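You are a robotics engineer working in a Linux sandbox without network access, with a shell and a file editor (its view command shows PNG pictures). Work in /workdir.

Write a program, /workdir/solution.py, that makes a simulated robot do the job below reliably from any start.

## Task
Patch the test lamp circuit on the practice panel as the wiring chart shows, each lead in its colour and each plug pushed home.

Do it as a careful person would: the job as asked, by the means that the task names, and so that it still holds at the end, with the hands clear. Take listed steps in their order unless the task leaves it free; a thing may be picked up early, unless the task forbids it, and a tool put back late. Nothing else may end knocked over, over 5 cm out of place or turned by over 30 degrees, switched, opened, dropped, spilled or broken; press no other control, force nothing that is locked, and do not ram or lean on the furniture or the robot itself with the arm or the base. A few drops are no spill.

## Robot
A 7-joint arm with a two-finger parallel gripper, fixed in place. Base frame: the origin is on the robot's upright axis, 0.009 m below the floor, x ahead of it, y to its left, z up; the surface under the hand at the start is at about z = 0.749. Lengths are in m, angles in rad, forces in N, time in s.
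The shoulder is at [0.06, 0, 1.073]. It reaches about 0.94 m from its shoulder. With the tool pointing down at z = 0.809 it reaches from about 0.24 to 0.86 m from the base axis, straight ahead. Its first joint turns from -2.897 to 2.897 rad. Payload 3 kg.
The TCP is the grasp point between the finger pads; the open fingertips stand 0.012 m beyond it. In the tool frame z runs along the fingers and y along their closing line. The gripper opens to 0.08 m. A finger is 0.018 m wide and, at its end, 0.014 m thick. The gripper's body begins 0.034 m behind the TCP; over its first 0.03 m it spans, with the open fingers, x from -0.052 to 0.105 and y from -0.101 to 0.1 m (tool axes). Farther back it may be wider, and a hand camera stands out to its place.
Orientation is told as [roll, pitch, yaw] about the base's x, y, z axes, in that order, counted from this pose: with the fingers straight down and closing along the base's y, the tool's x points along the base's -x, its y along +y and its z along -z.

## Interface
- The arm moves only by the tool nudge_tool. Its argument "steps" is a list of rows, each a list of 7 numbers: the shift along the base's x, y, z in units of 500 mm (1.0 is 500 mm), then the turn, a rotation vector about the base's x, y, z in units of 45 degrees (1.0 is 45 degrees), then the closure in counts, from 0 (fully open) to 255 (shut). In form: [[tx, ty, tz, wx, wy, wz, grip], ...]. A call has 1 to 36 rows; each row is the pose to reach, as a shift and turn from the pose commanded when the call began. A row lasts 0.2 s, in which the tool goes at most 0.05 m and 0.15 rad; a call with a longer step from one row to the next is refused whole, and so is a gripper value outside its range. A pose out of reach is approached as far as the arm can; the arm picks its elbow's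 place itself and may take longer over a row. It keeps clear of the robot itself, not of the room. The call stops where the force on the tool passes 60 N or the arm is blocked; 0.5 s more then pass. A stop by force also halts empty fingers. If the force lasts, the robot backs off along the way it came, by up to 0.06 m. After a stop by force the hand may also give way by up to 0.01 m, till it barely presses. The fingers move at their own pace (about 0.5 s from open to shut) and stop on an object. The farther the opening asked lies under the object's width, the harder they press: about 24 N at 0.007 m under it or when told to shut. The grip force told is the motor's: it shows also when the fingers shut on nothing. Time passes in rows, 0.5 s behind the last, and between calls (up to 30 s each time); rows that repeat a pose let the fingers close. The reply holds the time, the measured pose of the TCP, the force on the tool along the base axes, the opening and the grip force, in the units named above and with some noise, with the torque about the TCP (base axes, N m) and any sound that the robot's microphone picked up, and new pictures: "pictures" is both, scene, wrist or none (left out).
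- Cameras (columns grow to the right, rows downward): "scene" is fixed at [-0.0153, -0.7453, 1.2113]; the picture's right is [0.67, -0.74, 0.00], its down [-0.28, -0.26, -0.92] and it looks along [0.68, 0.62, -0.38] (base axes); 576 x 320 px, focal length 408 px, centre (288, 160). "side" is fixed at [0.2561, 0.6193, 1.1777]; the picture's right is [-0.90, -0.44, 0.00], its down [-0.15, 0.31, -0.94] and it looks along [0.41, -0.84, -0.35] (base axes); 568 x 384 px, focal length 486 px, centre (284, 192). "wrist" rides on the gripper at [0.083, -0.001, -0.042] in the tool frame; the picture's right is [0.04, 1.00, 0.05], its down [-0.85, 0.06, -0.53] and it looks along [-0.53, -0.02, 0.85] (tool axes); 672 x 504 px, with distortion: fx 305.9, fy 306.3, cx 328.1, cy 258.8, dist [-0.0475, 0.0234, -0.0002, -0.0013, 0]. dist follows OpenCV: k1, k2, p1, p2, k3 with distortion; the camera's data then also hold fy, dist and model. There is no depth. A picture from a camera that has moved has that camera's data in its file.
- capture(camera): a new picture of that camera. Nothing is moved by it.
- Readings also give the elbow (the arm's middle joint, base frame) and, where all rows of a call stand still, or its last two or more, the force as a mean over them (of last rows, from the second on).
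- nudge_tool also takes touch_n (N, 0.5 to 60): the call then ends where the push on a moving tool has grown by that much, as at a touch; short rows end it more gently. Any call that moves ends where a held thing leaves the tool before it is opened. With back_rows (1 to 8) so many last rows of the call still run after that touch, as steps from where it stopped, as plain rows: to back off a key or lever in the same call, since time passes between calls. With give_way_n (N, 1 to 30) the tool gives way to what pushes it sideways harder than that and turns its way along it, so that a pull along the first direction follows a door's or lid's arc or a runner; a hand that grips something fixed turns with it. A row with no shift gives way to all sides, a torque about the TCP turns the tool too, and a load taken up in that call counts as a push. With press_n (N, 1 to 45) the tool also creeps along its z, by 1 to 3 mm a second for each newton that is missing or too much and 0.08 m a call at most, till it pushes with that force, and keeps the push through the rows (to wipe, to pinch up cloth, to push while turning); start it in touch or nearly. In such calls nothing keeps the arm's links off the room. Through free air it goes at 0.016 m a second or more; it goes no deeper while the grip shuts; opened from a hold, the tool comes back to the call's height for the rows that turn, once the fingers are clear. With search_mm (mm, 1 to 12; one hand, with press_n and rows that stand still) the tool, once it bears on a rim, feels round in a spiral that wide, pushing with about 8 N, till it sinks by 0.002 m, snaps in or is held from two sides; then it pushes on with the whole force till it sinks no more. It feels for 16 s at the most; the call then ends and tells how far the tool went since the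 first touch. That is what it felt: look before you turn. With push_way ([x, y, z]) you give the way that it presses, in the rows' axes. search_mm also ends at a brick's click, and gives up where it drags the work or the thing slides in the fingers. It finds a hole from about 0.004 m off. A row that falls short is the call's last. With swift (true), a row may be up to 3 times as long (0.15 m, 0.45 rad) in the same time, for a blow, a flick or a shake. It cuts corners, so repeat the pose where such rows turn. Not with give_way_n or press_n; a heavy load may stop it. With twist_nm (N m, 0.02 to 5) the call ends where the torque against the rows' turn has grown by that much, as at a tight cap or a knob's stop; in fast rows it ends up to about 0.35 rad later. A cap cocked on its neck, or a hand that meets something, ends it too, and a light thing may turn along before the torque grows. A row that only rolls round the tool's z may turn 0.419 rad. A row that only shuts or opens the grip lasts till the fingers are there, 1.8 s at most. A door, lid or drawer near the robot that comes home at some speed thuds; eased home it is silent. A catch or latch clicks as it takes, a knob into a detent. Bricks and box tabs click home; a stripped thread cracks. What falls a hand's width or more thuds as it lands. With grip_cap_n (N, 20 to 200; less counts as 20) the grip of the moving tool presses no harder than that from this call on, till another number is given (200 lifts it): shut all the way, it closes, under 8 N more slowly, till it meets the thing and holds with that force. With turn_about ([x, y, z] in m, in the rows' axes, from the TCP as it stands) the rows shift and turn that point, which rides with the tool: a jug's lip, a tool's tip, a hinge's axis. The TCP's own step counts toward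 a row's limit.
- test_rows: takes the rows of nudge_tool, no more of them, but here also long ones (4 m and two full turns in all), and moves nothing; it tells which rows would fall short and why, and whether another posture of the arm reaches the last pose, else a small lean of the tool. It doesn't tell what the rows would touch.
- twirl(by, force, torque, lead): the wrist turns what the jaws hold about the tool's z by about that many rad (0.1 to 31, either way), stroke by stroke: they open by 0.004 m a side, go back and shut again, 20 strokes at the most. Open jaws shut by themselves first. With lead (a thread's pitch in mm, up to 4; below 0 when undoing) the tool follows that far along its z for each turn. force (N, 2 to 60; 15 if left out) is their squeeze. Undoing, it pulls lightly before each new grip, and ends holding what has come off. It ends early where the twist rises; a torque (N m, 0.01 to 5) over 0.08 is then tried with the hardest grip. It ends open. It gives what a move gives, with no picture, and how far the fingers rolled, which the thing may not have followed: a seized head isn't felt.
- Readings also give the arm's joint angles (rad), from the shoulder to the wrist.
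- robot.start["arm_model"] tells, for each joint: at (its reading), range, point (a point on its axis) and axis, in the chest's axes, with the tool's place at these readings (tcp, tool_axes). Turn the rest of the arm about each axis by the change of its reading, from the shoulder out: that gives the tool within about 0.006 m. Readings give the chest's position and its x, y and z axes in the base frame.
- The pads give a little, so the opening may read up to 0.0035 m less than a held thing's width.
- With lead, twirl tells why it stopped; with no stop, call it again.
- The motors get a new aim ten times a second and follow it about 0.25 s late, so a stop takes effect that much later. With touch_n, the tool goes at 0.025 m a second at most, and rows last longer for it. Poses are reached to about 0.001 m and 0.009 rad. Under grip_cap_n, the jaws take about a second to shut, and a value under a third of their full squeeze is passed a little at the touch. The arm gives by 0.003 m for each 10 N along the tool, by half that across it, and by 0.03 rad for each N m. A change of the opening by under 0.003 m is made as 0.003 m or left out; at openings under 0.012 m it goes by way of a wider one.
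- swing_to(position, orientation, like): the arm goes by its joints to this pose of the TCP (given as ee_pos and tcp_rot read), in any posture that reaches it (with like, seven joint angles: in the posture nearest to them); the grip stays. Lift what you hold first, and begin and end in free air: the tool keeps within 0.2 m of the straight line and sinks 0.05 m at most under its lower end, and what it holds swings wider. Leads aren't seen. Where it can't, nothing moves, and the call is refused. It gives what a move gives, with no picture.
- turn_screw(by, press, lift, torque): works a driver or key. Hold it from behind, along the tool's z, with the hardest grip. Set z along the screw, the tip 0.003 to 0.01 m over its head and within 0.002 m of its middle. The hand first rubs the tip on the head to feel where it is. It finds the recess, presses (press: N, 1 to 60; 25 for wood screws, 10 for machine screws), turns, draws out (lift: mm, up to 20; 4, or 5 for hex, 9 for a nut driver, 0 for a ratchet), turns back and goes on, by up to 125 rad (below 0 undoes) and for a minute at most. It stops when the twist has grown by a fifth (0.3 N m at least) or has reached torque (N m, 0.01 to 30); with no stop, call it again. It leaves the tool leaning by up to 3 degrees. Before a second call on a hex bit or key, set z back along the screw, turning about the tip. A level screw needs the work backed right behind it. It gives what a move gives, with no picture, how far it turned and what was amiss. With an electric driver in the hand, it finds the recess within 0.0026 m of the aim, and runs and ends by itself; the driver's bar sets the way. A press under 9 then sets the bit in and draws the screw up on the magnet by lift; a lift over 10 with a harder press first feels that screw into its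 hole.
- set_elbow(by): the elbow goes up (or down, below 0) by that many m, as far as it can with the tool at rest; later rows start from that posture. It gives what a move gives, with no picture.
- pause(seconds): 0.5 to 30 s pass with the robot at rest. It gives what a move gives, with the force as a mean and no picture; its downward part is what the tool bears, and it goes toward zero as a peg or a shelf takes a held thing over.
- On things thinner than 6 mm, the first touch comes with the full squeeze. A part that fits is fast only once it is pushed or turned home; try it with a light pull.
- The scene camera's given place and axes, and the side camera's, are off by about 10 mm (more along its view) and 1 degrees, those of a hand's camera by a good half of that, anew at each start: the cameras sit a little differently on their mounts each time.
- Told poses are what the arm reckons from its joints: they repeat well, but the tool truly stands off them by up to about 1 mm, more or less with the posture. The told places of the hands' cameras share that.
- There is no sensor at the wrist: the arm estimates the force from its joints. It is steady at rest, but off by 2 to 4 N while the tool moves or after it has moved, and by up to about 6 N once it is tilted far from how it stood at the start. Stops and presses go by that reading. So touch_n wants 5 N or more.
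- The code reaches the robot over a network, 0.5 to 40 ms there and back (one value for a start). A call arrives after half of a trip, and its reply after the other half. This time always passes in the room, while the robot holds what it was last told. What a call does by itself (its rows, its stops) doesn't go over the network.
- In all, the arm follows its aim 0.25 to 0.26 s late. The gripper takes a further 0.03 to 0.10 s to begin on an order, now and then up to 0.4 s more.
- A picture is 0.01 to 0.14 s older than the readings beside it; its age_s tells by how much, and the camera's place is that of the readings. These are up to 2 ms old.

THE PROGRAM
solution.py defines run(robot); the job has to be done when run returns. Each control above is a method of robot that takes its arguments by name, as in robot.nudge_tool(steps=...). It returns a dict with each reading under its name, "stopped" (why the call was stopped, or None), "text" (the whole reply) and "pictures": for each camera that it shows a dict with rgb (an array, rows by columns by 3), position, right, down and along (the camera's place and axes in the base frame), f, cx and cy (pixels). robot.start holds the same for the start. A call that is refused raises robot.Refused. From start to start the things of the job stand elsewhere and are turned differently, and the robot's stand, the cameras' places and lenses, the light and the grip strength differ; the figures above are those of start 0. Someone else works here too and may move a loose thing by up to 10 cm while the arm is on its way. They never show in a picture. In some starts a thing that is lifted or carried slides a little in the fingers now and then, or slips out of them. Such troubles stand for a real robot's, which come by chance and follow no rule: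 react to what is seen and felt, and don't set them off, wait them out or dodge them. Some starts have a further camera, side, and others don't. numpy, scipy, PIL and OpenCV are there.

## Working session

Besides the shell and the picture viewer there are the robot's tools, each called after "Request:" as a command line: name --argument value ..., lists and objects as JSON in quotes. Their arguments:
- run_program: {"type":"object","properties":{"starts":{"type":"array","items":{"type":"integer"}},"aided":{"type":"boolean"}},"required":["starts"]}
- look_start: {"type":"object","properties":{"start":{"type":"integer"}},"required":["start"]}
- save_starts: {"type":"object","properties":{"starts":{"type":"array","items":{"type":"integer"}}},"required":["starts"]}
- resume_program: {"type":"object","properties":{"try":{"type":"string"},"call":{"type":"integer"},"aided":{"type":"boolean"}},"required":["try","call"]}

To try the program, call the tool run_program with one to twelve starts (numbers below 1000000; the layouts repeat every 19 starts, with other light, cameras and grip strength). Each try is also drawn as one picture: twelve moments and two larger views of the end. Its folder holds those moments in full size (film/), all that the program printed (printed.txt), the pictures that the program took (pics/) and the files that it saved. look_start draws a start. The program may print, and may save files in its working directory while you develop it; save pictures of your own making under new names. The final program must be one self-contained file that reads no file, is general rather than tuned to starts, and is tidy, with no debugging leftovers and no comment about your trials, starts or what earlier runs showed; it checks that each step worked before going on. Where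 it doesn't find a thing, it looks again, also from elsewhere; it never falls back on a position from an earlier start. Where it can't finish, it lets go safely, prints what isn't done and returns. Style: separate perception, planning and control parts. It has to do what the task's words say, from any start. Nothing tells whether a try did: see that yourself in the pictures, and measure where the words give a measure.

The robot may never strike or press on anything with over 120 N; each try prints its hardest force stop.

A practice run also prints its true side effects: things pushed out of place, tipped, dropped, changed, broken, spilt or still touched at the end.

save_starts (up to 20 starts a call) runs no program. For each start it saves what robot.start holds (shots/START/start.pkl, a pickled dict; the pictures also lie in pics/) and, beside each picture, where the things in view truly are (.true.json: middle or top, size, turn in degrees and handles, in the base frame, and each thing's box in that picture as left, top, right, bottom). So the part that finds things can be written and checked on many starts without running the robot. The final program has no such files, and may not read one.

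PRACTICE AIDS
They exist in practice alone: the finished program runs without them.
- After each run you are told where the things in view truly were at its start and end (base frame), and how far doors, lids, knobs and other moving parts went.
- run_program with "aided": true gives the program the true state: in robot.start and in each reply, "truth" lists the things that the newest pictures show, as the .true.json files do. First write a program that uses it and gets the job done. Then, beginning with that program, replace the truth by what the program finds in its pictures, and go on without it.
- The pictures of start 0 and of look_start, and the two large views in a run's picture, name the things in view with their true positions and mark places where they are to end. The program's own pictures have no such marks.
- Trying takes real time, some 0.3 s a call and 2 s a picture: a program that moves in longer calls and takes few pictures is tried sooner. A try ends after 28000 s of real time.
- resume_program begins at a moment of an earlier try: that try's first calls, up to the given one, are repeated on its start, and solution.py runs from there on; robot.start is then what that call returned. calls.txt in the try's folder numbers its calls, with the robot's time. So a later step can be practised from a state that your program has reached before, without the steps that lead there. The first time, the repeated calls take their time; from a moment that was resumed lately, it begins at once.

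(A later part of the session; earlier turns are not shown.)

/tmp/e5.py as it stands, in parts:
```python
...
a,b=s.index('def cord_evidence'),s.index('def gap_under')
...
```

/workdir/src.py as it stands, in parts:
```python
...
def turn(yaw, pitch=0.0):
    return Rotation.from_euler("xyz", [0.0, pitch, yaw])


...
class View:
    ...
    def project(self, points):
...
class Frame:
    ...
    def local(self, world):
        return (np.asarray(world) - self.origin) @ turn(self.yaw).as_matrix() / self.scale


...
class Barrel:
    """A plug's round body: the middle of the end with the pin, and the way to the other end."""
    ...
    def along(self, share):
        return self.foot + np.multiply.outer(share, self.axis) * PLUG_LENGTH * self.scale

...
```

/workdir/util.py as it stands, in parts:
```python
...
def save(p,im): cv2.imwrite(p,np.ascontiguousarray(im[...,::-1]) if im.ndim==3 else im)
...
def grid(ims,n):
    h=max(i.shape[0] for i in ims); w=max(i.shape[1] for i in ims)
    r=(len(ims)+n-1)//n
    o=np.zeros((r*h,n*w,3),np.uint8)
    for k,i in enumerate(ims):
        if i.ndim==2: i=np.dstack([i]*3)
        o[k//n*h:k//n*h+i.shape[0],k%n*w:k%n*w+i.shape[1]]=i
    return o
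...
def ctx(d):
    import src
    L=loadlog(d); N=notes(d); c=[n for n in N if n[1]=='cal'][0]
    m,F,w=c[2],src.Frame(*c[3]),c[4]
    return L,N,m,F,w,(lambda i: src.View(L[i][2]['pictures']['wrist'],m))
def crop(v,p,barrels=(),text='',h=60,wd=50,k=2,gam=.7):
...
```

Request:
run_program --starts '[35,36,37,38,39,40,41,42]' --aided true

```text
start 35: the program crashed; ended at 268 s after 128 calls; force stops 0; side effects: none; picture: runs/016_start35/film.png
truly, at the start (base frame, m): red patch lead middle [0.649, 0.127, 0.764]; red patch plug middle [0.555, 0.114, 0.78], turned -97.0 degrees; red patch plug middle [0.561, 0.153, 0.78], turned -97.0 degrees; red patch lead middle [0.567, -0.416, 0.764]; red patch plug middle [0.48, -0.376, 0.78], turned -100.0 degrees; red patch plug middle [0.474, -0.416, 0.78], turned -101.0 degrees; yellow patch lead middle [0.634, 0.034, 0.764]; yellow patch plug middle [0.543, 0.035, 0.78], turned -101.0 degrees; yellow patch plug middle [0.549, 0.074, 0.78], turned -100.0 degrees; yellow patch lead middle [0.543, -0.575, 0.764]; yellow patch plug middle [0.456, -0.534, 0.78], turned -100.0 degrees; yellow patch plug middle [0.45, -0.574, 0.78], turned -101.0 degrees; blue patch lead middle [0.554, -0.495, 0.764]; blue patch plug middle [0.469, -0.455, 0.78], turned -100.0 degrees; blue patch plug middle [0.462, -0.495, 0.78], turned -101.0 degrees; black patch lead middle [0.66, 0.199, 0.764]
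truly, at the end (base frame, m): red patch lead middle [0.649, 0.127, 0.764]; red patch plug middle [0.555, 0.114, 0.78], turned -97.0 degrees; red patch plug middle [0.561, 0.153, 0.78], turned -97.0 degrees; red patch lead middle [0.726, -0.265, 0.802]; red patch plug middle [0.643, -0.214, 0.803], turned -100.0 degrees; red patch plug middle [0.634, -0.276, 0.803], turned -64.0 degrees; yellow patch lead middle [0.634, 0.034, 0.764]; yellow patch plug middle [0.543, 0.035, 0.78], turned -101.0 degrees; yellow patch plug middle [0.549, 0.074, 0.78], turned -100.0 degrees; yellow patch lead middle [0.612, -0.349, 0.796]; yellow patch plug middle [0.531, -0.292, 0.803], turned -126.0 degrees; yellow patch plug middle [0.532, -0.315, 0.803], turned -145.0 degrees; blue patch lead middle [0.554, -0.495, 0.764]; blue patch plug middle [0.469, -0.455, 0.78], turned -101.0 degrees; blue patch plug middle [0.462, -0.495, 0.78], turned -103.0 degrees; black patch lead middle [0.66, 0.199, 0.764]
[52] drop 2 0.08 yellow
[52] With a yellow plug: injected.
Traceback (most recent call last):
  File "solution.py", line 1295, in run
    _run(Proxy())
    ~~~~^^^^^^^^^
  File "solution.py", line 1271, in run
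    try: _whole(robot)
         ~~~~~~^^^^^^^
  File "solution.py", line 1238, in run
    patcher.work()
    ~~~~~~~~~~~~^^
  File "solution.py", line 1213, in work
    self.patch(lead, sockets)
    ~~~~~~~~~~^^^^^^^^^^^^^^^
  File "solution.py", line 1188, in patch
    self.persist(plug, goal)
    ~~~~~~~~~~~~^^^^^^^^^^^^
  File "solution.py", line 1265, in persist
    try: _persist(self, plug, goal)
         ~~~~~~~~^^^^^^^^^^^^^^^^^^
  File "solution.py", line 1172, in persist
    return self.transfer(plug, goal)
           ~~~~~~~~~~~~~^^^^^^^^^^^^
  File "solution.py", line 1152, in transfer
    self.take(plug)
    ~~~~~~~~~^^^^^^
  File "solution.py", line 1084, in take
    self.pick_up(plug)
    ~~~~~~~~~~~~^^^^^^
  File "solution.py", line 1038, in pick_up
    barrel = (self.surveyor.search(plug, (plug.place + mate.place) / 2, standing)
              ~~~~~~~~~~~~~~~~~~~~^^^^^^^^^^^^^^^^^^^^^^^^^^^^^^^^^^^^^^^^^^^^^^^
  File "solution.py", line 931, in search
    for guess in spot(wide, (0.0, around[1]), 0.2, 0.03):
                 ~~~~^^^^^^^^^^^^^^^^^^^^^^^^^^^^^^^^^^^
  File "solution.py", line 509, in spot_barrels
    maps = [thick_paint(view, paint, white, places.mean(0)) for view in views]
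            ~~~~~~~~~~~^^^^^^^^^^^^^^^^^^^^^^^^^^^^^^^^^^^^
  File "solution.py", line 500, in thick_paint
    like = likeness(cv2.blur(view.rgb, (3, 3)), paint, white).astype(np.float32)
           ~~~~~~~~^^^^^^^^^^^^^^^^^^^^^^^^^^^^^^^^^^^^^^^^^^
  File "solution.py", line 389, in likeness
    gap = np.linalg.norm(tint(colours, white) - tint(paint, white), axis=-1)
                                                ~~~~^^^^^^^^^^^^^^
  File "solution.py", line 382, in tint
    balanced = colours / white + 0.04
               ~~~~~~~~^~~~~~~
TypeError: unsupported operand type(s) for /: 'NoneType' and 'float'

start 36: the program ran to its end; ended at 249 s after 100 calls; force stops 0; side effects: none; picture: runs/016_start36/film.png
truly, at the start (base frame, m): red patch lead middle [0.685, 0.069, 0.757]; red patch plug middle [0.595, 0.081, 0.772], turned -104.0 degrees; red patch plug middle [0.603, 0.117, 0.772], turned -105.0 degrees; red patch lead middle [0.586, -0.398, 0.758]; red patch plug middle [0.499, -0.37, 0.772], turned -99.0 degrees; red patch plug middle [0.491, -0.407, 0.772], turned -100.0 degrees; yellow patch lead middle [0.67, 0.0, 0.758]; yellow patch plug middle [0.58, 0.008, 0.772], turned -104.0 degrees; yellow patch plug middle [0.588, 0.044, 0.772], turned -104.0 degrees; yellow patch lead middle [0.554, -0.545, 0.758]; yellow patch plug middle [0.468, -0.516, 0.772], turned -99.0 degrees; yellow patch plug middle [0.46, -0.552, 0.772], turned -100.0 degrees; blue patch lead middle [0.57, -0.473, 0.758]; blue patch plug middle [0.483, -0.443, 0.772], turned -100.0 degrees; blue patch plug middle [0.476, -0.479, 0.772], turned -100.0 degrees; black patch lead middle [0.705, 0.159, 0.758]
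truly, at the end (base frame, m): red patch lead middle [0.685, 0.069, 0.757]; red patch plug middle [0.595, 0.081, 0.772], turned -104.0 degrees; red patch plug middle [0.603, 0.117, 0.772], turned -105.0 degrees; red patch lead middle [0.586, -0.394, 0.761]; red patch plug middle [0.5, -0.394, 0.776], turned -93.0 degrees; red patch plug middle [0.491, -0.408, 0.773], turned -97.0 degrees; yellow patch lead middle [0.67, 0.0, 0.758]; yellow patch plug middle [0.58, 0.008, 0.772], turned -104.0 degrees; yellow patch plug middle [0.588, 0.044, 0.772], turned -104.0 degrees; yellow patch lead middle [0.554, -0.545, 0.758]; yellow patch plug middle [0.468, -0.516, 0.772], turned -99.0 degrees; yellow patch plug middle [0.46, -0.552, 0.772], turned -100.0 degrees; blue patch lead middle [0.57, -0.473, 0.758]; blue patch plug middle [0.483, -0.443, 0.772], turned -100.0 degrees; blue patch plug middle [0.476, -0.479, 0.772], turned -100.0 degrees; black patch lead middle [0.705, 0.159, 0.758]
[17] drop 0 0.02 red
[17] With a red plug: injected.
[79] With a red plug: the plug was not found.
[95] With a red plug: there is no room for the fingers where the plug lies.

start 37: the program ran to its end; ended at 135 s after 62 calls; force stops 0; side effects: none; picture: runs/016_start37/film.png
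truly, at the start (base frame, m): red patch lead middle [0.702, 0.102, 0.769]; red patch plug middle [0.611, 0.11, 0.785], turned -105.0 degrees; red patch plug middle [0.619, 0.148, 0.785], turned -104.0 degrees; red patch lead middle [0.593, -0.396, 0.769]; red patch plug middle [0.507, -0.358, 0.785], turned -102.0 degrees; red patch plug middle [0.499, -0.395, 0.785], turned -103.0 degrees; yellow patch lead middle [0.685, 0.027, 0.769]; yellow patch plug middle [0.594, 0.035, 0.785], turned -104.0 degrees; yellow patch plug middle [0.603, 0.073, 0.785], turned -104.0 degrees; yellow patch lead middle [0.56, -0.54, 0.769]; yellow patch plug middle [0.474, -0.509, 0.785], turned -100.0 degrees; yellow patch plug middle [0.466, -0.546, 0.785], turned -101.0 degrees; blue patch lead middle [0.577, -0.465, 0.769]; blue patch plug middle [0.491, -0.433, 0.785], turned -100.0 degrees; blue patch plug middle [0.483, -0.471, 0.785], turned -101.0 degrees; black patch lead middle [0.721, 0.185, 0.769]
truly, at the end (base frame, m): red patch lead middle [0.702, 0.102, 0.769]; red patch plug middle [0.611, 0.11, 0.785], turned -105.0 degrees; red patch plug middle [0.619, 0.148, 0.785], turned -104.0 degrees; red patch lead middle [0.624, -0.337, 0.788]; red patch plug middle [0.657, -0.202, 0.805], turned -108.0 degrees; red patch plug middle [0.499, -0.395, 0.785], turned -77.0 degrees; yellow patch lead middle [0.685, 0.027, 0.769]; yellow patch plug middle [0.594, 0.035, 0.785], turned -104.0 degrees; yellow patch plug middle [0.603, 0.073, 0.785], turned -104.0 degrees; yellow patch lead middle [0.56, -0.54, 0.769]; yellow patch plug middle [0.474, -0.509, 0.785], turned -100.0 degrees; yellow patch plug middle [0.466, -0.546, 0.785], turned -101.0 degrees; blue patch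 lead middle [0.577, -0.465, 0.769]; blue patch plug middle [0.491, -0.433, 0.785], turned -100.0 degrees; blue patch plug middle [0.483, -0.471, 0.785], turned -101.0 degrees; black patch lead middle [0.721, 0.185, 0.769]
[17] drop 0 0.27 red
[17] With a red plug: injected.
[36] With a red plug: the fingers met something on the way to the plug.
[57] With a red plug: the fingers met something on the way to the plug.

start 38: the program ran to its end; ended at 116 s after 51 calls; force stops 2, the hardest at 69 N; side effects: none; picture: runs/016_start38/film.png
truly, at the start (base frame, m): red patch lead middle [0.685, 0.122, 0.776]; red patch plug middle [0.594, 0.124, 0.791], turned -100.0 degrees; red patch plug middle [0.6, 0.163, 0.791], turned -101.0 degrees; red patch lead middle [0.606, -0.397, 0.776]; red patch plug middle [0.52, -0.357, 0.791], turned -100.0 degrees; red patch plug middle [0.514, -0.396, 0.791], turned -101.0 degrees; yellow patch lead middle [0.674, 0.045, 0.776]; yellow patch plug middle [0.582, 0.046, 0.791], turned -101.0 degrees; yellow patch plug middle [0.588, 0.085, 0.791], turned -101.0 degrees; yellow patch lead middle [0.585, -0.539, 0.776]; yellow patch plug middle [0.496, -0.513, 0.791], turned -97.0 degrees; yellow patch plug middle [0.491, -0.551, 0.791], turned -97.0 degrees; blue patch lead middle [0.595, -0.468, 0.776]; blue patch plug middle [0.508, -0.435, 0.791], turned -99.0 degrees; blue patch plug middle [0.502, -0.474, 0.791], turned -99.0 degrees; black patch lead middle [0.7, 0.214, 0.776]
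truly, at the end (base frame, m): red patch lead middle [0.685, 0.122, 0.776]; red patch plug middle [0.594, 0.124, 0.791], turned -100.0 degrees; red patch plug middle [0.6, 0.163, 0.791], turned -101.0 degrees; red patch lead middle [0.639, -0.333, 0.802]; red patch plug middle [0.687, -0.203, 0.812], turned 67.0 degrees; red patch plug middle [0.514, -0.395, 0.791], turned -74.0 degrees; yellow patch lead middle [0.674, 0.045, 0.776]; yellow patch plug middle [0.582, 0.046, 0.791], turned -101.0 degrees; yellow patch plug middle [0.588, 0.085, 0.791], turned -101.0 degrees; yellow patch lead middle [0.585, -0.539, 0.776]; yellow patch plug middle [0.496, -0.513, 0.791], turned -97.0 degrees; yellow patch plug middle [0.491, -0.551, 0.791], turned -97.0 degrees; blue patch lead middle [0.595, -0.468, 0.776]; blue patch plug middle [0.508, -0.435, 0.791], turned -99.0 degrees; blue patch plug middle [0.502, -0.474, 0.791], turned -99.0 degrees; black patch lead middle [0.7, 0.214, 0.776]
[18] drop 0 0.13 red
[18] With a red plug: injected.
[42] With a red plug: the arm was stopped: stopped in row 7: the force on the tool passed its limit at 68 N (the readings are from after the stop); the commanded pose is now the measured one.
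[47] With a red plug: the arm was stopped: stopped in row 11: the force on the tool passed its limit at 69 N (the readings are from after the stop); the commanded pose is now the measured one.

start 39: the program ran to its end; ended at 420 s after 217 calls; force stops 1, the hardest at 64 N; side effects: none; picture: runs/016_start39/film.png
truly, at the start (base frame, m): red patch lead middle [0.601, 0.383, 0.757]; red patch plug middle [0.52, 0.336, 0.772], turned -75.0 degrees; red patch plug middle [0.51, 0.373, 0.772], turned -74.0 degrees; red patch lead middle [0.726, -0.122, 0.757]; red patch plug middle [0.632, -0.119, 0.772], turned -77.0 degrees; red patch plug middle [0.641, -0.155, 0.772], turned -78.0 degrees; yellow patch lead middle [0.618, 0.313, 0.757]; yellow patch plug middle [0.538, 0.263, 0.772], turned -74.0 degrees; yellow patch plug middle [0.529, 0.3, 0.772], turned -74.0 degrees; yellow patch lead middle [0.759, -0.255, 0.757]; yellow patch plug middle [0.668, -0.266, 0.772], turned -74.0 degrees; yellow patch plug middle [0.677, -0.302, 0.772], turned -75.0 degrees; blue patch lead middle [0.744, -0.195, 0.757]; blue patch plug middle [0.65, -0.192, 0.772], turned -78.0 degrees; blue patch plug middle [0.659, -0.229, 0.772], turned -78.0 degrees; black patch lead middle [0.587, 0.442, 0.757]
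truly, at the end (base frame, m): red patch lead middle [0.606, 0.386, 0.758]; red patch plug middle [0.52, 0.336, 0.772], turned -71.0 degrees; red patch plug middle [0.541, 0.343, 0.754], turned 40.0 degrees; red patch lead middle [0.812, 0.066, 0.789]; red patch plug middle [0.715, 0.082, 0.793], turned -79.0 degrees; red patch plug middle [0.729, 0.025, 0.793], turned -48.0 degrees; yellow patch lead middle [0.618, 0.313, 0.757]; yellow patch plug middle [0.538, 0.263, 0.772], turned -74.0 degrees; yellow patch plug middle [0.529, 0.3, 0.772], turned -74.0 degrees; yellow patch lead middle [0.746, -0.045, 0.783]; yellow patch plug middle [0.74, -0.02, 0.793], turned 8.0 degrees; yellow patch plug middle [0.65, -0.041, 0.793], turned -78.0 degrees; blue patch lead middle [0.742, -0.191, 0.756]; blue patch plug middle [0.65, -0.192, 0.772], turned -80.0 degrees; blue patch plug middle [0.659, -0.229, 0.772], turned -79.0 degrees; black patch lead middle [0.682, 0.254, 0.786]
[54] drop 2 0.02 yellow
[54] With a yellow plug: injected.
[83] drop 3 0.08 yellow
[83] With a yellow plug: injected.
[180] drop 6 0.04 red
[180] With a red plug: injected.
[196] With a red plug: there is no room for the fingers where the plug lies.
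[212] With a red plug: there is no room for the fingers where the plug lies.

start 40: the program ran to its end; ended at 661 s after 274 calls; force stops 0; side effects: none; picture: runs/016_start40/film.png
truly, at the start (base frame, m): red patch lead middle [0.666, 0.244, 0.766]; red patch plug middle [0.575, 0.217, 0.782], turned -88.0 degrees; red patch plug middle [0.575, 0.256, 0.782], turned -88.0 degrees; red patch lead middle [0.669, -0.294, 0.766]; red patch plug middle [0.578, -0.267, 0.782], turned -91.0 degrees; red patch plug middle [0.578, -0.306, 0.782], turned -92.0 degrees; yellow patch lead middle [0.666, 0.152, 0.766]; yellow patch plug middle [0.575, 0.139, 0.782], turned -92.0 degrees; yellow patch plug middle [0.576, 0.178, 0.782], turned -92.0 degrees; yellow patch lead middle [0.67, -0.442, 0.766]; yellow patch plug middle [0.579, -0.423, 0.782], turned -90.0 degrees; yellow patch plug middle [0.579, -0.462, 0.782], turned -90.0 degrees; blue patch lead middle [0.669, -0.356, 0.766]; blue patch plug middle [0.578, -0.345, 0.782], turned -88.0 degrees; blue patch plug middle [0.579, -0.384, 0.782], turned -88.0 degrees; black patch lead middle [0.666, 0.322, 0.766]
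truly, at the end (base frame, m): red patch lead middle [0.666, 0.244, 0.766]; red patch plug middle [0.575, 0.218, 0.782], turned -87.0 degrees; red patch plug middle [0.575, 0.257, 0.782], turned -88.0 degrees; red patch lead middle [0.787, -0.151, 0.8]; red patch plug middle [0.71, -0.085, 0.804], turned -92.0 degrees; red patch plug middle [0.703, -0.14, 0.803], turned -49.0 degrees; yellow patch lead middle [0.667, 0.155, 0.766]; yellow patch plug middle [0.575, 0.14, 0.782], turned -92.0 degrees; yellow patch plug middle [0.576, 0.179, 0.782], turned -93.0 degrees; yellow patch lead middle [0.67, -0.442, 0.766]; yellow patch plug middle [0.579, -0.423, 0.782], turned -90.0 degrees; yellow patch plug middle [0.579, -0.462, 0.782], turned -90.0 degrees; blue patch lead middle [0.669, -0.356, 0.766]; blue patch plug middle [0.578, -0.345, 0.782], turned -87.0 degrees; blue patch plug middle [0.579, -0.383, 0.782], turned -87.0 degrees; black patch lead middle [0.676, 0.123, 0.78]
[34] drop 1 0.03 red
[34] With a red plug: injected.
[115] drop 3 0.28 black
[115] With a black plug: injected.
[192] With a black plug: the plug was not found.
[269] With a black plug: the plug was not found.

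start 41: the program ran to its end; ended at 143 s after 74 calls; force stops 1, the hardest at 68 N; side effects: pp red2 b was dropped, not set down; picture: runs/016_start41/film.png
truly, at the start (base frame, m): red patch lead middle [0.455, 0.546, 0.763]; red patch plug middle [0.384, 0.489, 0.778], turned -61.0 degrees; red patch plug middle [0.364, 0.522, 0.778], turned -60.0 degrees; red patch lead middle [0.722, 0.11, 0.763]; red patch plug middle [0.631, 0.085, 0.778], turned -60.0 degrees; red patch plug middle [0.65, 0.052, 0.778], turned -61.0 degrees; yellow patch lead middle [0.487, 0.494, 0.763]; yellow patch plug middle [0.424, 0.424, 0.778], turned -57.0 degrees; yellow patch plug middle [0.403, 0.457, 0.778], turned -57.0 degrees; yellow patch lead middle [0.794, -0.008, 0.763]; yellow patch plug middle [0.71, -0.046, 0.778], turned -56.0 degrees; yellow patch plug middle [0.73, -0.078, 0.778], turned -57.0 degrees; blue patch lead middle [0.761, 0.045, 0.763]; blue patch plug middle [0.67, 0.02, 0.778], turned -60.0 degrees; blue patch plug middle [0.69, -0.013, 0.778], turned -61.0 degrees; black patch lead middle [0.415, 0.612, 0.763]
truly, at the end (base frame, m): red patch lead middle [0.455, 0.546, 0.763]; red patch plug middle [0.384, 0.489, 0.778], turned -61.0 degrees; red patch plug middle [0.364, 0.522, 0.778], turned -60.0 degrees; red patch lead middle [0.728, 0.217, 0.781]; red patch plug middle [0.651, 0.303, 0.8], turned -60.0 degrees; red patch plug middle [0.684, 0.082, 0.761], turned 68.0 degrees; yellow patch lead middle [0.487, 0.494, 0.763]; yellow patch plug middle [0.424, 0.424, 0.778], turned -57.0 degrees; yellow patch plug middle [0.403, 0.457, 0.778], turned -57.0 degrees; yellow patch lead middle [0.794, -0.008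, 0.763]; yellow patch plug middle [0.71, -0.046, 0.778], turned -56.0 degrees; yellow patch plug middle [0.73, -0.078, 0.778], turned -57.0 degrees; blue patch lead middle [0.761, 0.045, 0.763]; blue patch plug middle [0.67, 0.02, 0.778], turned -60.0 degrees; blue patch plug middle [0.69, -0.013, 0.778], turned -61.0 degrees; black patch lead middle [0.415, 0.612, 0.763]
[42] drop 1 0.06 red
[42] With a red plug: injected.
[63] With a red plug: the fingers met something on the way to the plug.
[69] With a red plug: the arm was stopped: stopped in row 4: the force on the tool passed its limit at 68 N (the readings are from after the stop); the commanded pose is now the measured one.

start 42: the program ran to its end; ended at 154 s after 73 calls; force stops 0; side effects: none; picture: runs/016_start42/film.png
truly, at the start (base frame, m): red patch lead middle [0.688, 0.18, 0.763]; red patch plug middle [0.596, 0.18, 0.779], turned -100.0 degrees; red patch plug middle [0.601, 0.219, 0.779], turned -100.0 degrees; red patch lead middle [0.618, -0.336, 0.763]; red patch plug middle [0.53, -0.304, 0.779], turned -98.0 degrees; red patch plug middle [0.525, -0.343, 0.779], turned -98.0 degrees; yellow patch lead middle [0.677, 0.101, 0.763]; yellow patch plug middle [0.585, 0.101, 0.779], turned -100.0 degrees; yellow patch plug middle [0.591, 0.141, 0.779], turned -99.0 degrees; yellow patch lead middle [0.597, -0.492, 0.763]; yellow patch plug middle [0.509, -0.46, 0.779], turned -98.0 degrees; yellow patch plug middle [0.503, -0.499, 0.779], turned -98.0 degrees; blue patch lead middle [0.607, -0.414, 0.763]; blue patch plug middle [0.519, -0.382, 0.779], turned -98.0 degrees; blue patch plug middle [0.514, -0.421, 0.779], turned -98.0 degrees; black patch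 lead middle [0.7, 0.271, 0.763]
truly, at the end (base frame, m): red patch lead middle [0.688, 0.18, 0.763]; red patch plug middle [0.596, 0.18, 0.779], turned -100.0 degrees; red patch plug middle [0.601, 0.219, 0.779], turned -100.0 degrees; red patch lead middle [0.712, -0.247, 0.801]; red patch plug middle [0.688, -0.143, 0.801], turned -98.0 degrees; red patch plug middle [0.595, -0.29, 0.768], turned -101.0 degrees; yellow patch lead middle [0.677, 0.101, 0.763]; yellow patch plug middle [0.585, 0.101, 0.779], turned -100.0 degrees; yellow patch plug middle [0.591, 0.141, 0.779], turned -99.0 degrees; yellow patch lead middle [0.597, -0.492, 0.763]; yellow patch plug middle [0.509, -0.46, 0.779], turned -98.0 degrees; yellow patch plug middle [0.503, -0.499, 0.779], turned -98.0 degrees; blue patch lead middle [0.607, -0.414, 0.763]; blue patch plug middle [0.519, -0.382, 0.779], turned -98.0 degrees; blue patch plug middle [0.514, -0.421, 0.779], turned -98.0 degrees; black patch lead middle [0.7, 0.271, 0.763]
[36] drop 1 0.02 red
[36] With a red plug: injected.
[52] With a red plug: there is no room for the fingers where the plug lies.
[68] With a red plug: there is no room for the fingers where the plug lies.
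```

```bash
cd /workdir; cat > rec.py <<'E'
from util import *
from src import *
import sys
np.set_printoptions(precision=0,suppress=True,linewidth=200)
ims=[]
for d in sys.argv[1:]:
    L,N,m,F,w,V=ctx('runs/'+d); B=turn(F.yaw).inv(); print(d); opts=[]; lo=[]; sw=[]
    for n in N:
        if n[1]!='swing' and sw: print('   swing',n[0],*sw); sw=[]
        if n[1]=='drop': print(' drop',n[0],n[2],n[3]*1e3)
        if n[1]=='loose': lo.append((max(n[3]),n[4]))
        if n[1]=='option': opts.append(n[2:])
        if n[1]=='lying':
            b=Barrel(*n[2]); print('   lying',n[0],F.local(b.along(.5))*1e3,B.apply(b.axis)*10,'share',lo[-1][0],'pin',*lo[-1][1],'grasp',*(np.round(min(opts)[1:],3) if opts else '-')); opts=[]
            v=V(n[0]-2); im=crop(v,b.along(.5),[b],f'{d[9:]}:{n[0]}',h=58,wd=58,k=2); cc=np.clip(v.project(b.along(.5)).astype(int),-50,[720,550])
            cv2.circle(im,tuple(((v.project(b.tip)-cc+58.5)*2).astype(int).tolist()),4,(255,0,255),1); ims.append(im)
        if n[1]=='at lying': print('   at',n[0],n[2],n[3],str(n[4])[:40])
        if n[1]=='swing': sw.append(B.apply(n[2]))
        if n[1]=='slid': print('   slid',n[0],n[3] and (round(np.degrees(Barrel(*n[3]).pitch)),(Barrel(*n[3]).tip-Barrel(*n[2]).tip)*1e3))
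        if n[1]=='top': print('   top',n[0],round(n[2],1),n[3])
    for i,l in enumerate(L):
        if 'limit' in str(l[2].get('stopped')): print('   STOP',i,l[3][:2],F.local(l[2]['ee_pos'])*1e3,np.degrees(l[2]['tcp_rot']))
if ims: save('v/a.png',grid(ims[:32],8))
E
python3 rec.py 016_start{35..42}
```

```text
016_start35
 drop 52 yellow [ -85. -392.   92.]
   lying 68 [ -66. -377.  -12.] [3. 4. 9.] share 0.67 pin 0.12 0.08 grasp 0.427 -0.6 -0.0 0.008
   at 73 [-1. -0. -0.] [-1. -0.  1.] None
   swing 84 [ 1. -5.  7.] [ 0. -0.  3.] [ 0. -5.  2.] [-1. -6.  2.] [-0. -6. -1.] [-0. -6. -0.]
   slid 87 (26, array([-15.,  -1.,   6.]))
   slid 99 (40, array([-17.,  -1.,  14.]))
   top 119 -16.8 False
016_start36
 drop 17 red [ -89. -209.   57.]
   lying 95 [ -79. -240.   -7.] [ 3. -8.  5.] share 0.7 pin -0.01 1.69 grasp -
016_start37
 drop 17 red [ 45. -29.  92.]
   lying 33 [ 21. -17.   6.] [-10.   1.   0.] share 0.89 pin 1.36 -0.15 grasp -0.12 0.0 -0.0 0.006
   at 36 [-1.  0.  8.] [-0.  1.  2.] stopped in row 6: the force on the tool 
   lying 52 [ 21. -17.   6.] [-10.   1.   0.] share 0.92 pin 1.25 -0.23 grasp -0.122 0.0 -0.0 0.006
   at 57 [-0. -0.  7.] [-0.  1.  2.] stopped in row 6: the force on the tool 
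016_start38
 drop 18 red [ -46. -151.   92.]
   lying 34 [ -31. -141.    7.] [9. 5. 0.] share 0.9 pin 1.12 -0.03 grasp 0.918 0.45 -0.0 0.006
   at 38 [ 0. -0. -0.] [ 1. -0.  2.] None
   slid 46 (92, array([-7., -0.,  2.]))
   STOP 42 ['set_upright', 'take'] [  -1. -206.   34.] [ -0. -40. -98.]
   STOP 47 ['settle', 'enter'] [ 41. -24.  70.] [ -0. -65.  -9.]
016_start39
 drop 54 yellow [ -88. -408.   48.]
 drop 83 yellow [ -78. -350.   92.]
   lying 99 [ -34. -305.  -33.] [-9.  4.  0.] share 0.89 pin 1.17 -0.09 grasp -0.393 0.0 -0.0 0.004
   at 104 [ 1. -1.  1.] [-1.  1.  3.] None
   swing 115 [-1. -3.  3.] [ 1. -9.  2.] [ 2. -5.  1.] [ 1. -3. -0.] [-0. -2. -1.] [-1.  0. -1.]
   slid 118 (0, array([-1.,  0., -4.]))
   top 135 0.5 False
 drop 180 red [-88. 327.  71.]
   lying 196 [-61. 282. -34.] [-4.  9.  0.] share 0.69 pin -0.02 -0.03 grasp -
   lying 212 [-61. 283. -33.] [ 4. -9. -0.] share 0.71 pin 0.01 0.09 grasp -
   STOP 134 ['push_down', 'press_top'] [  49. -133.   46.] [-0. -1. 14.]
016_start40
 drop 34 red [ -88. -247.   56.]
   lying 50 [ -49. -239.  -34.] [ 4. -9. -0.] share 0.95 pin -0.08 1.64 grasp 1.508 -0.45 0.45 0.004
   at 55 [ 0. -0.  1.] [ 1. -1.  0.] None
   swing 66 [ 0. -3. -1.] [ 1. -1. -1.] [ 1. -1. -1.] [ 1. -0. -1.] [ 0.  0. -1.] [ 1. -0. -0.]
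   slid 69 None
   top 85 -18.7 False
 drop 115 black [ 29. 169.  92.]
016_start41
 drop 42 red [ -88. -248.   88.]
   lying 58 [ -38. -249.  -34.] [ 5. -9. -0.] share 0.88 pin -0.07 1.81 grasp 2.054 0.0 0.15 0.004
   at 63 [-0.  1. 11.] [-1.  0.  1.] stopped in row 4: the force on the tool 
   STOP 69 ['look', 'locate'] [-123. -506.  -42.] [   0.   30. -127.]
016_start42
 drop 36 red [ -88. -248.   50.]
   lying 52 [ -30. -180.  -21.] [-6.  6.  6.] share 0.7 pin 0.46 0.12 grasp -
   lying 68 [ -30. -180.  -21.] [-6.  6.  6.] share 0.64 pin 0.47 0.12 grasp -
```

View /workdir/v/a.png

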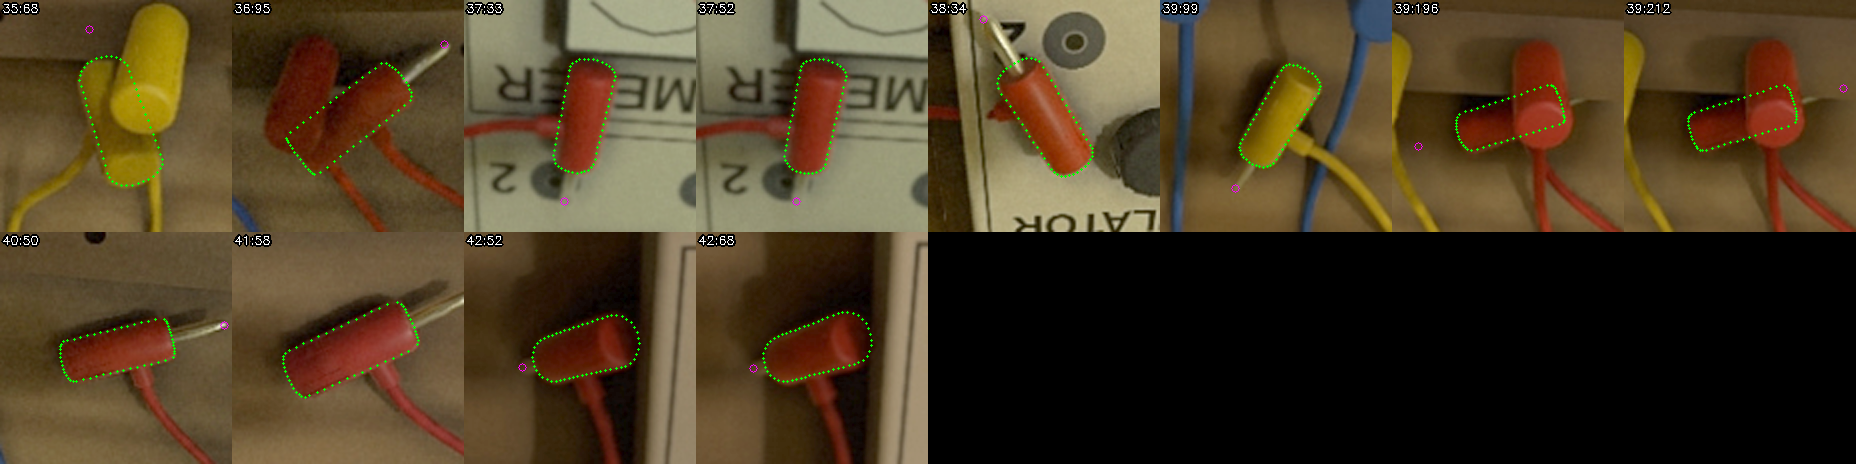

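```bash
cd /workdir; cat > lg.py <<'E'
from util import *
from src import *
import sys
np.set_printoptions(precision=1,suppress=True,linewidth=200)
L,N,m,F,w,V=ctx('runs/'+sys.argv[1])
for i in range(int(sys.argv[2]),min(int(sys.argv[3])+1,len(L))):
    r=L[i][2]; print(i,*L[i][3][:2],len(L[i][1].get('steps',[])),(F.local(r['ee_pos'])*1e3).round(),np.degrees(r['tcp_rot']).round(),np.array(r['contact_force']).round(),r['gripper_width'],np.array(r['joint angles']) if len(sys.argv)>4 else '',str(r['stopped'] or '')[:90])
E
python3 lg.py 016_start41 58 72 j; python3 lg.py 016_start38 38 44 j; python3 lg.py 016_start37 34 37; ls runs/016_start38/film | tr '\n' ' '
```

```text
58 look search 8 [ -34. -252.   58.] [ -0.   0. -43.] [-0. -1. -0.] 0.0799 [ 0.7  0.7 -0.6  1.8  0.6  0.8  0.5] 
59 pick_up take 23 [ -34. -255.   66.] [   3.    7. -153.] [-1. -0. -0.] 0.0176 [ 1.2  1.3 -1.4  1.9  1.4  1.2  2.1] 
60 settle pick_up 7 [ -34. -255.   -7.] [   3.    6. -153.] [1. 0. 0.] 0.0176 [ 1.2  1.4 -1.2  1.8  1.5  1.1  2. ] 
61 settle pick_up 11 [ -34. -255.   -7.] [   3.    6. -154.] [ 1. -0. -0.] 0.0176 [ 1.2  1.4 -1.2  1.8  1.5  1.1  2.1] 
62 settle pick_up 11 [ -34. -255.   -7.] [   3.    6. -154.] [ 0. -0. -0.] 0.0176 [ 1.2  1.4 -1.2  1.8  1.5  1.1  2.1] 
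63 pick_up take 7 [ -34. -257.  -12.] [   3.    6. -154.] [-1.  0.  1.] 0.0176 [ 1.2  1.4 -1.2  1.8  1.5  1.1  2.1] stopped in row 4: the force on the tool changed by as much as was asked; the commanded pos
64 grip let_go 1 [ -34. -257.  -12.] [   3.    6. -154.] [-1.  0.  0.] 0.0227 [ 1.2  1.4 -1.2  1.8  1.5  1.1  2.1] 
65 rise let_go 7 [ -34. -255.   46.] [   3.    6. -154.] [ 1.  1. -1.] 0.0227 [ 1.2  1.5 -1.4  1.8  1.6  1.3  2.1] 
66 look refind_panel 25 [ -34. -256.   46.] [   3.    6. -154.] [ 0.  1. -1.] 0.0227 [ 1.2  1.5 -1.4  1.8  1.6  1.3  2.1] 
67 look refind_panel 6 [ -74. -196.  126.] [   2.   18. -154.] [-0. -1. -0.] 0.0227 [ 1.5  1.3 -1.5  2.2  1.6  1.2  2. ] 
68 locate take 9 [-122. -502.  -32.] [   1.   29. -126.] [-0.  1. -1.] 0.0227 [ 0.5  1.5 -1.2  1.5  1.9  1.4  1.1] 
69 look locate 4 [-123. -506.  -42.] [   0.   30. -127.] [-2. -2.  4.] 0.0258 [ 0.4  1.4 -1.1  1.5  1.9  1.4  1.1] stopped in row 4: the force on the tool passed its limit at 68 N (the readings are from af
70 grip let_go 1 [-123. -506.  -41.] [   0.   30. -127.] [ 0. -1.  0.] 0.0228 [ 0.4  1.4 -1.1  1.5  1.9  1.4  1.1] 
71 rise let_go 8 [-123. -506.   93.] [   0.   30. -127.] [-0. -1. -2.] 0.0228 [ 0.5  1.3 -1.3  1.6  1.7  1.5  1.2] 
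72 look refind_panel 23 [  0.   2. 171.] [-0. 23. 31.] [-0. -0.  1.] 0.0228 [ 1.4  1.2 -1.4  1.4  1.   1.8 -0.6] 
38 pick_up take 8 [ -21. -137.   13.] [ 0. -0. 44.] [ 1. -0.  2.] 0.0254 [-0.2  0.6 -0.3  2.   0.3  0.6 -1.5] 
39 grip pick_up 1 [ -21. -137.   13.] [ 0. -0. 44.] [ 1. -0.  2.] 0.0114 [-0.2  0.6 -0.3  2.   0.3  0.6 -1.5] 
40 rise pick_up 6 [ -21. -136.   92.] [ 0. -0. 44.] [ 1. -1.  0.] 0.0114 [-0.1  0.4 -0.4  2.   0.2  0.8 -1.4] 
41 set_upright take 21 [   0. -205.  109.] [ -0. -40. -98.] [1. 1. 0.] 0.0114 [ 0.6  1.1 -1.2  1.9  0.6  0.6  1. ] 
42 set_upright take 8 [  -1. -206.   34.] [ -0. -40. -98.] [1. 0. 1.] 0.0114 [ 0.6  1.2 -1.1  1.9  0.7  0.5  1. ] stopped in row 7: the force on the tool passed its limit at 68 N (the readings are from af
43 rise persist 5 [  -1. -206.   92.] [  0. -40. -98.] [ 0. -0.  0.] 0.0114 [ 0.6  1.1 -1.2  1.9  0.6  0.6  1. ] 
44 carry carry 16 [ 49. -24.  93.] [-0. -0. -8.] [1. 0. 2.] 0.0114 [ 0.2  0.6 -0.6  1.8  0.5  0.9 -0.4] 
34 pick_up take 11 [ 10. -16. 105.] [ -0.   0. -19.] [1. 0. 1.] 0.0178  
35 settle pick_up 7 [ 10. -15.  33.] [ -0.   0. -19.] [-0.  0.  2.] 0.0178  
36 pick_up take 8 [  9. -15.  21.] [ -0.   0. -19.] [-0.  1.  2.] 0.0178  stopped in row 6: the force on the tool changed by as much as was asked; the commanded pos
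37 grip let_go 1 [  9. -15.  20.] [ -0.   0. -19.] [1. 0. 1.] 0.023  
00_0s.png 01_12s.png 02_17s.png 03_30s.png 04_42s.png 05_48s.png 06_59s.png 07_66s.png 08_80s.png 09_93s.png 10_100s.png 11_116s.png 
```

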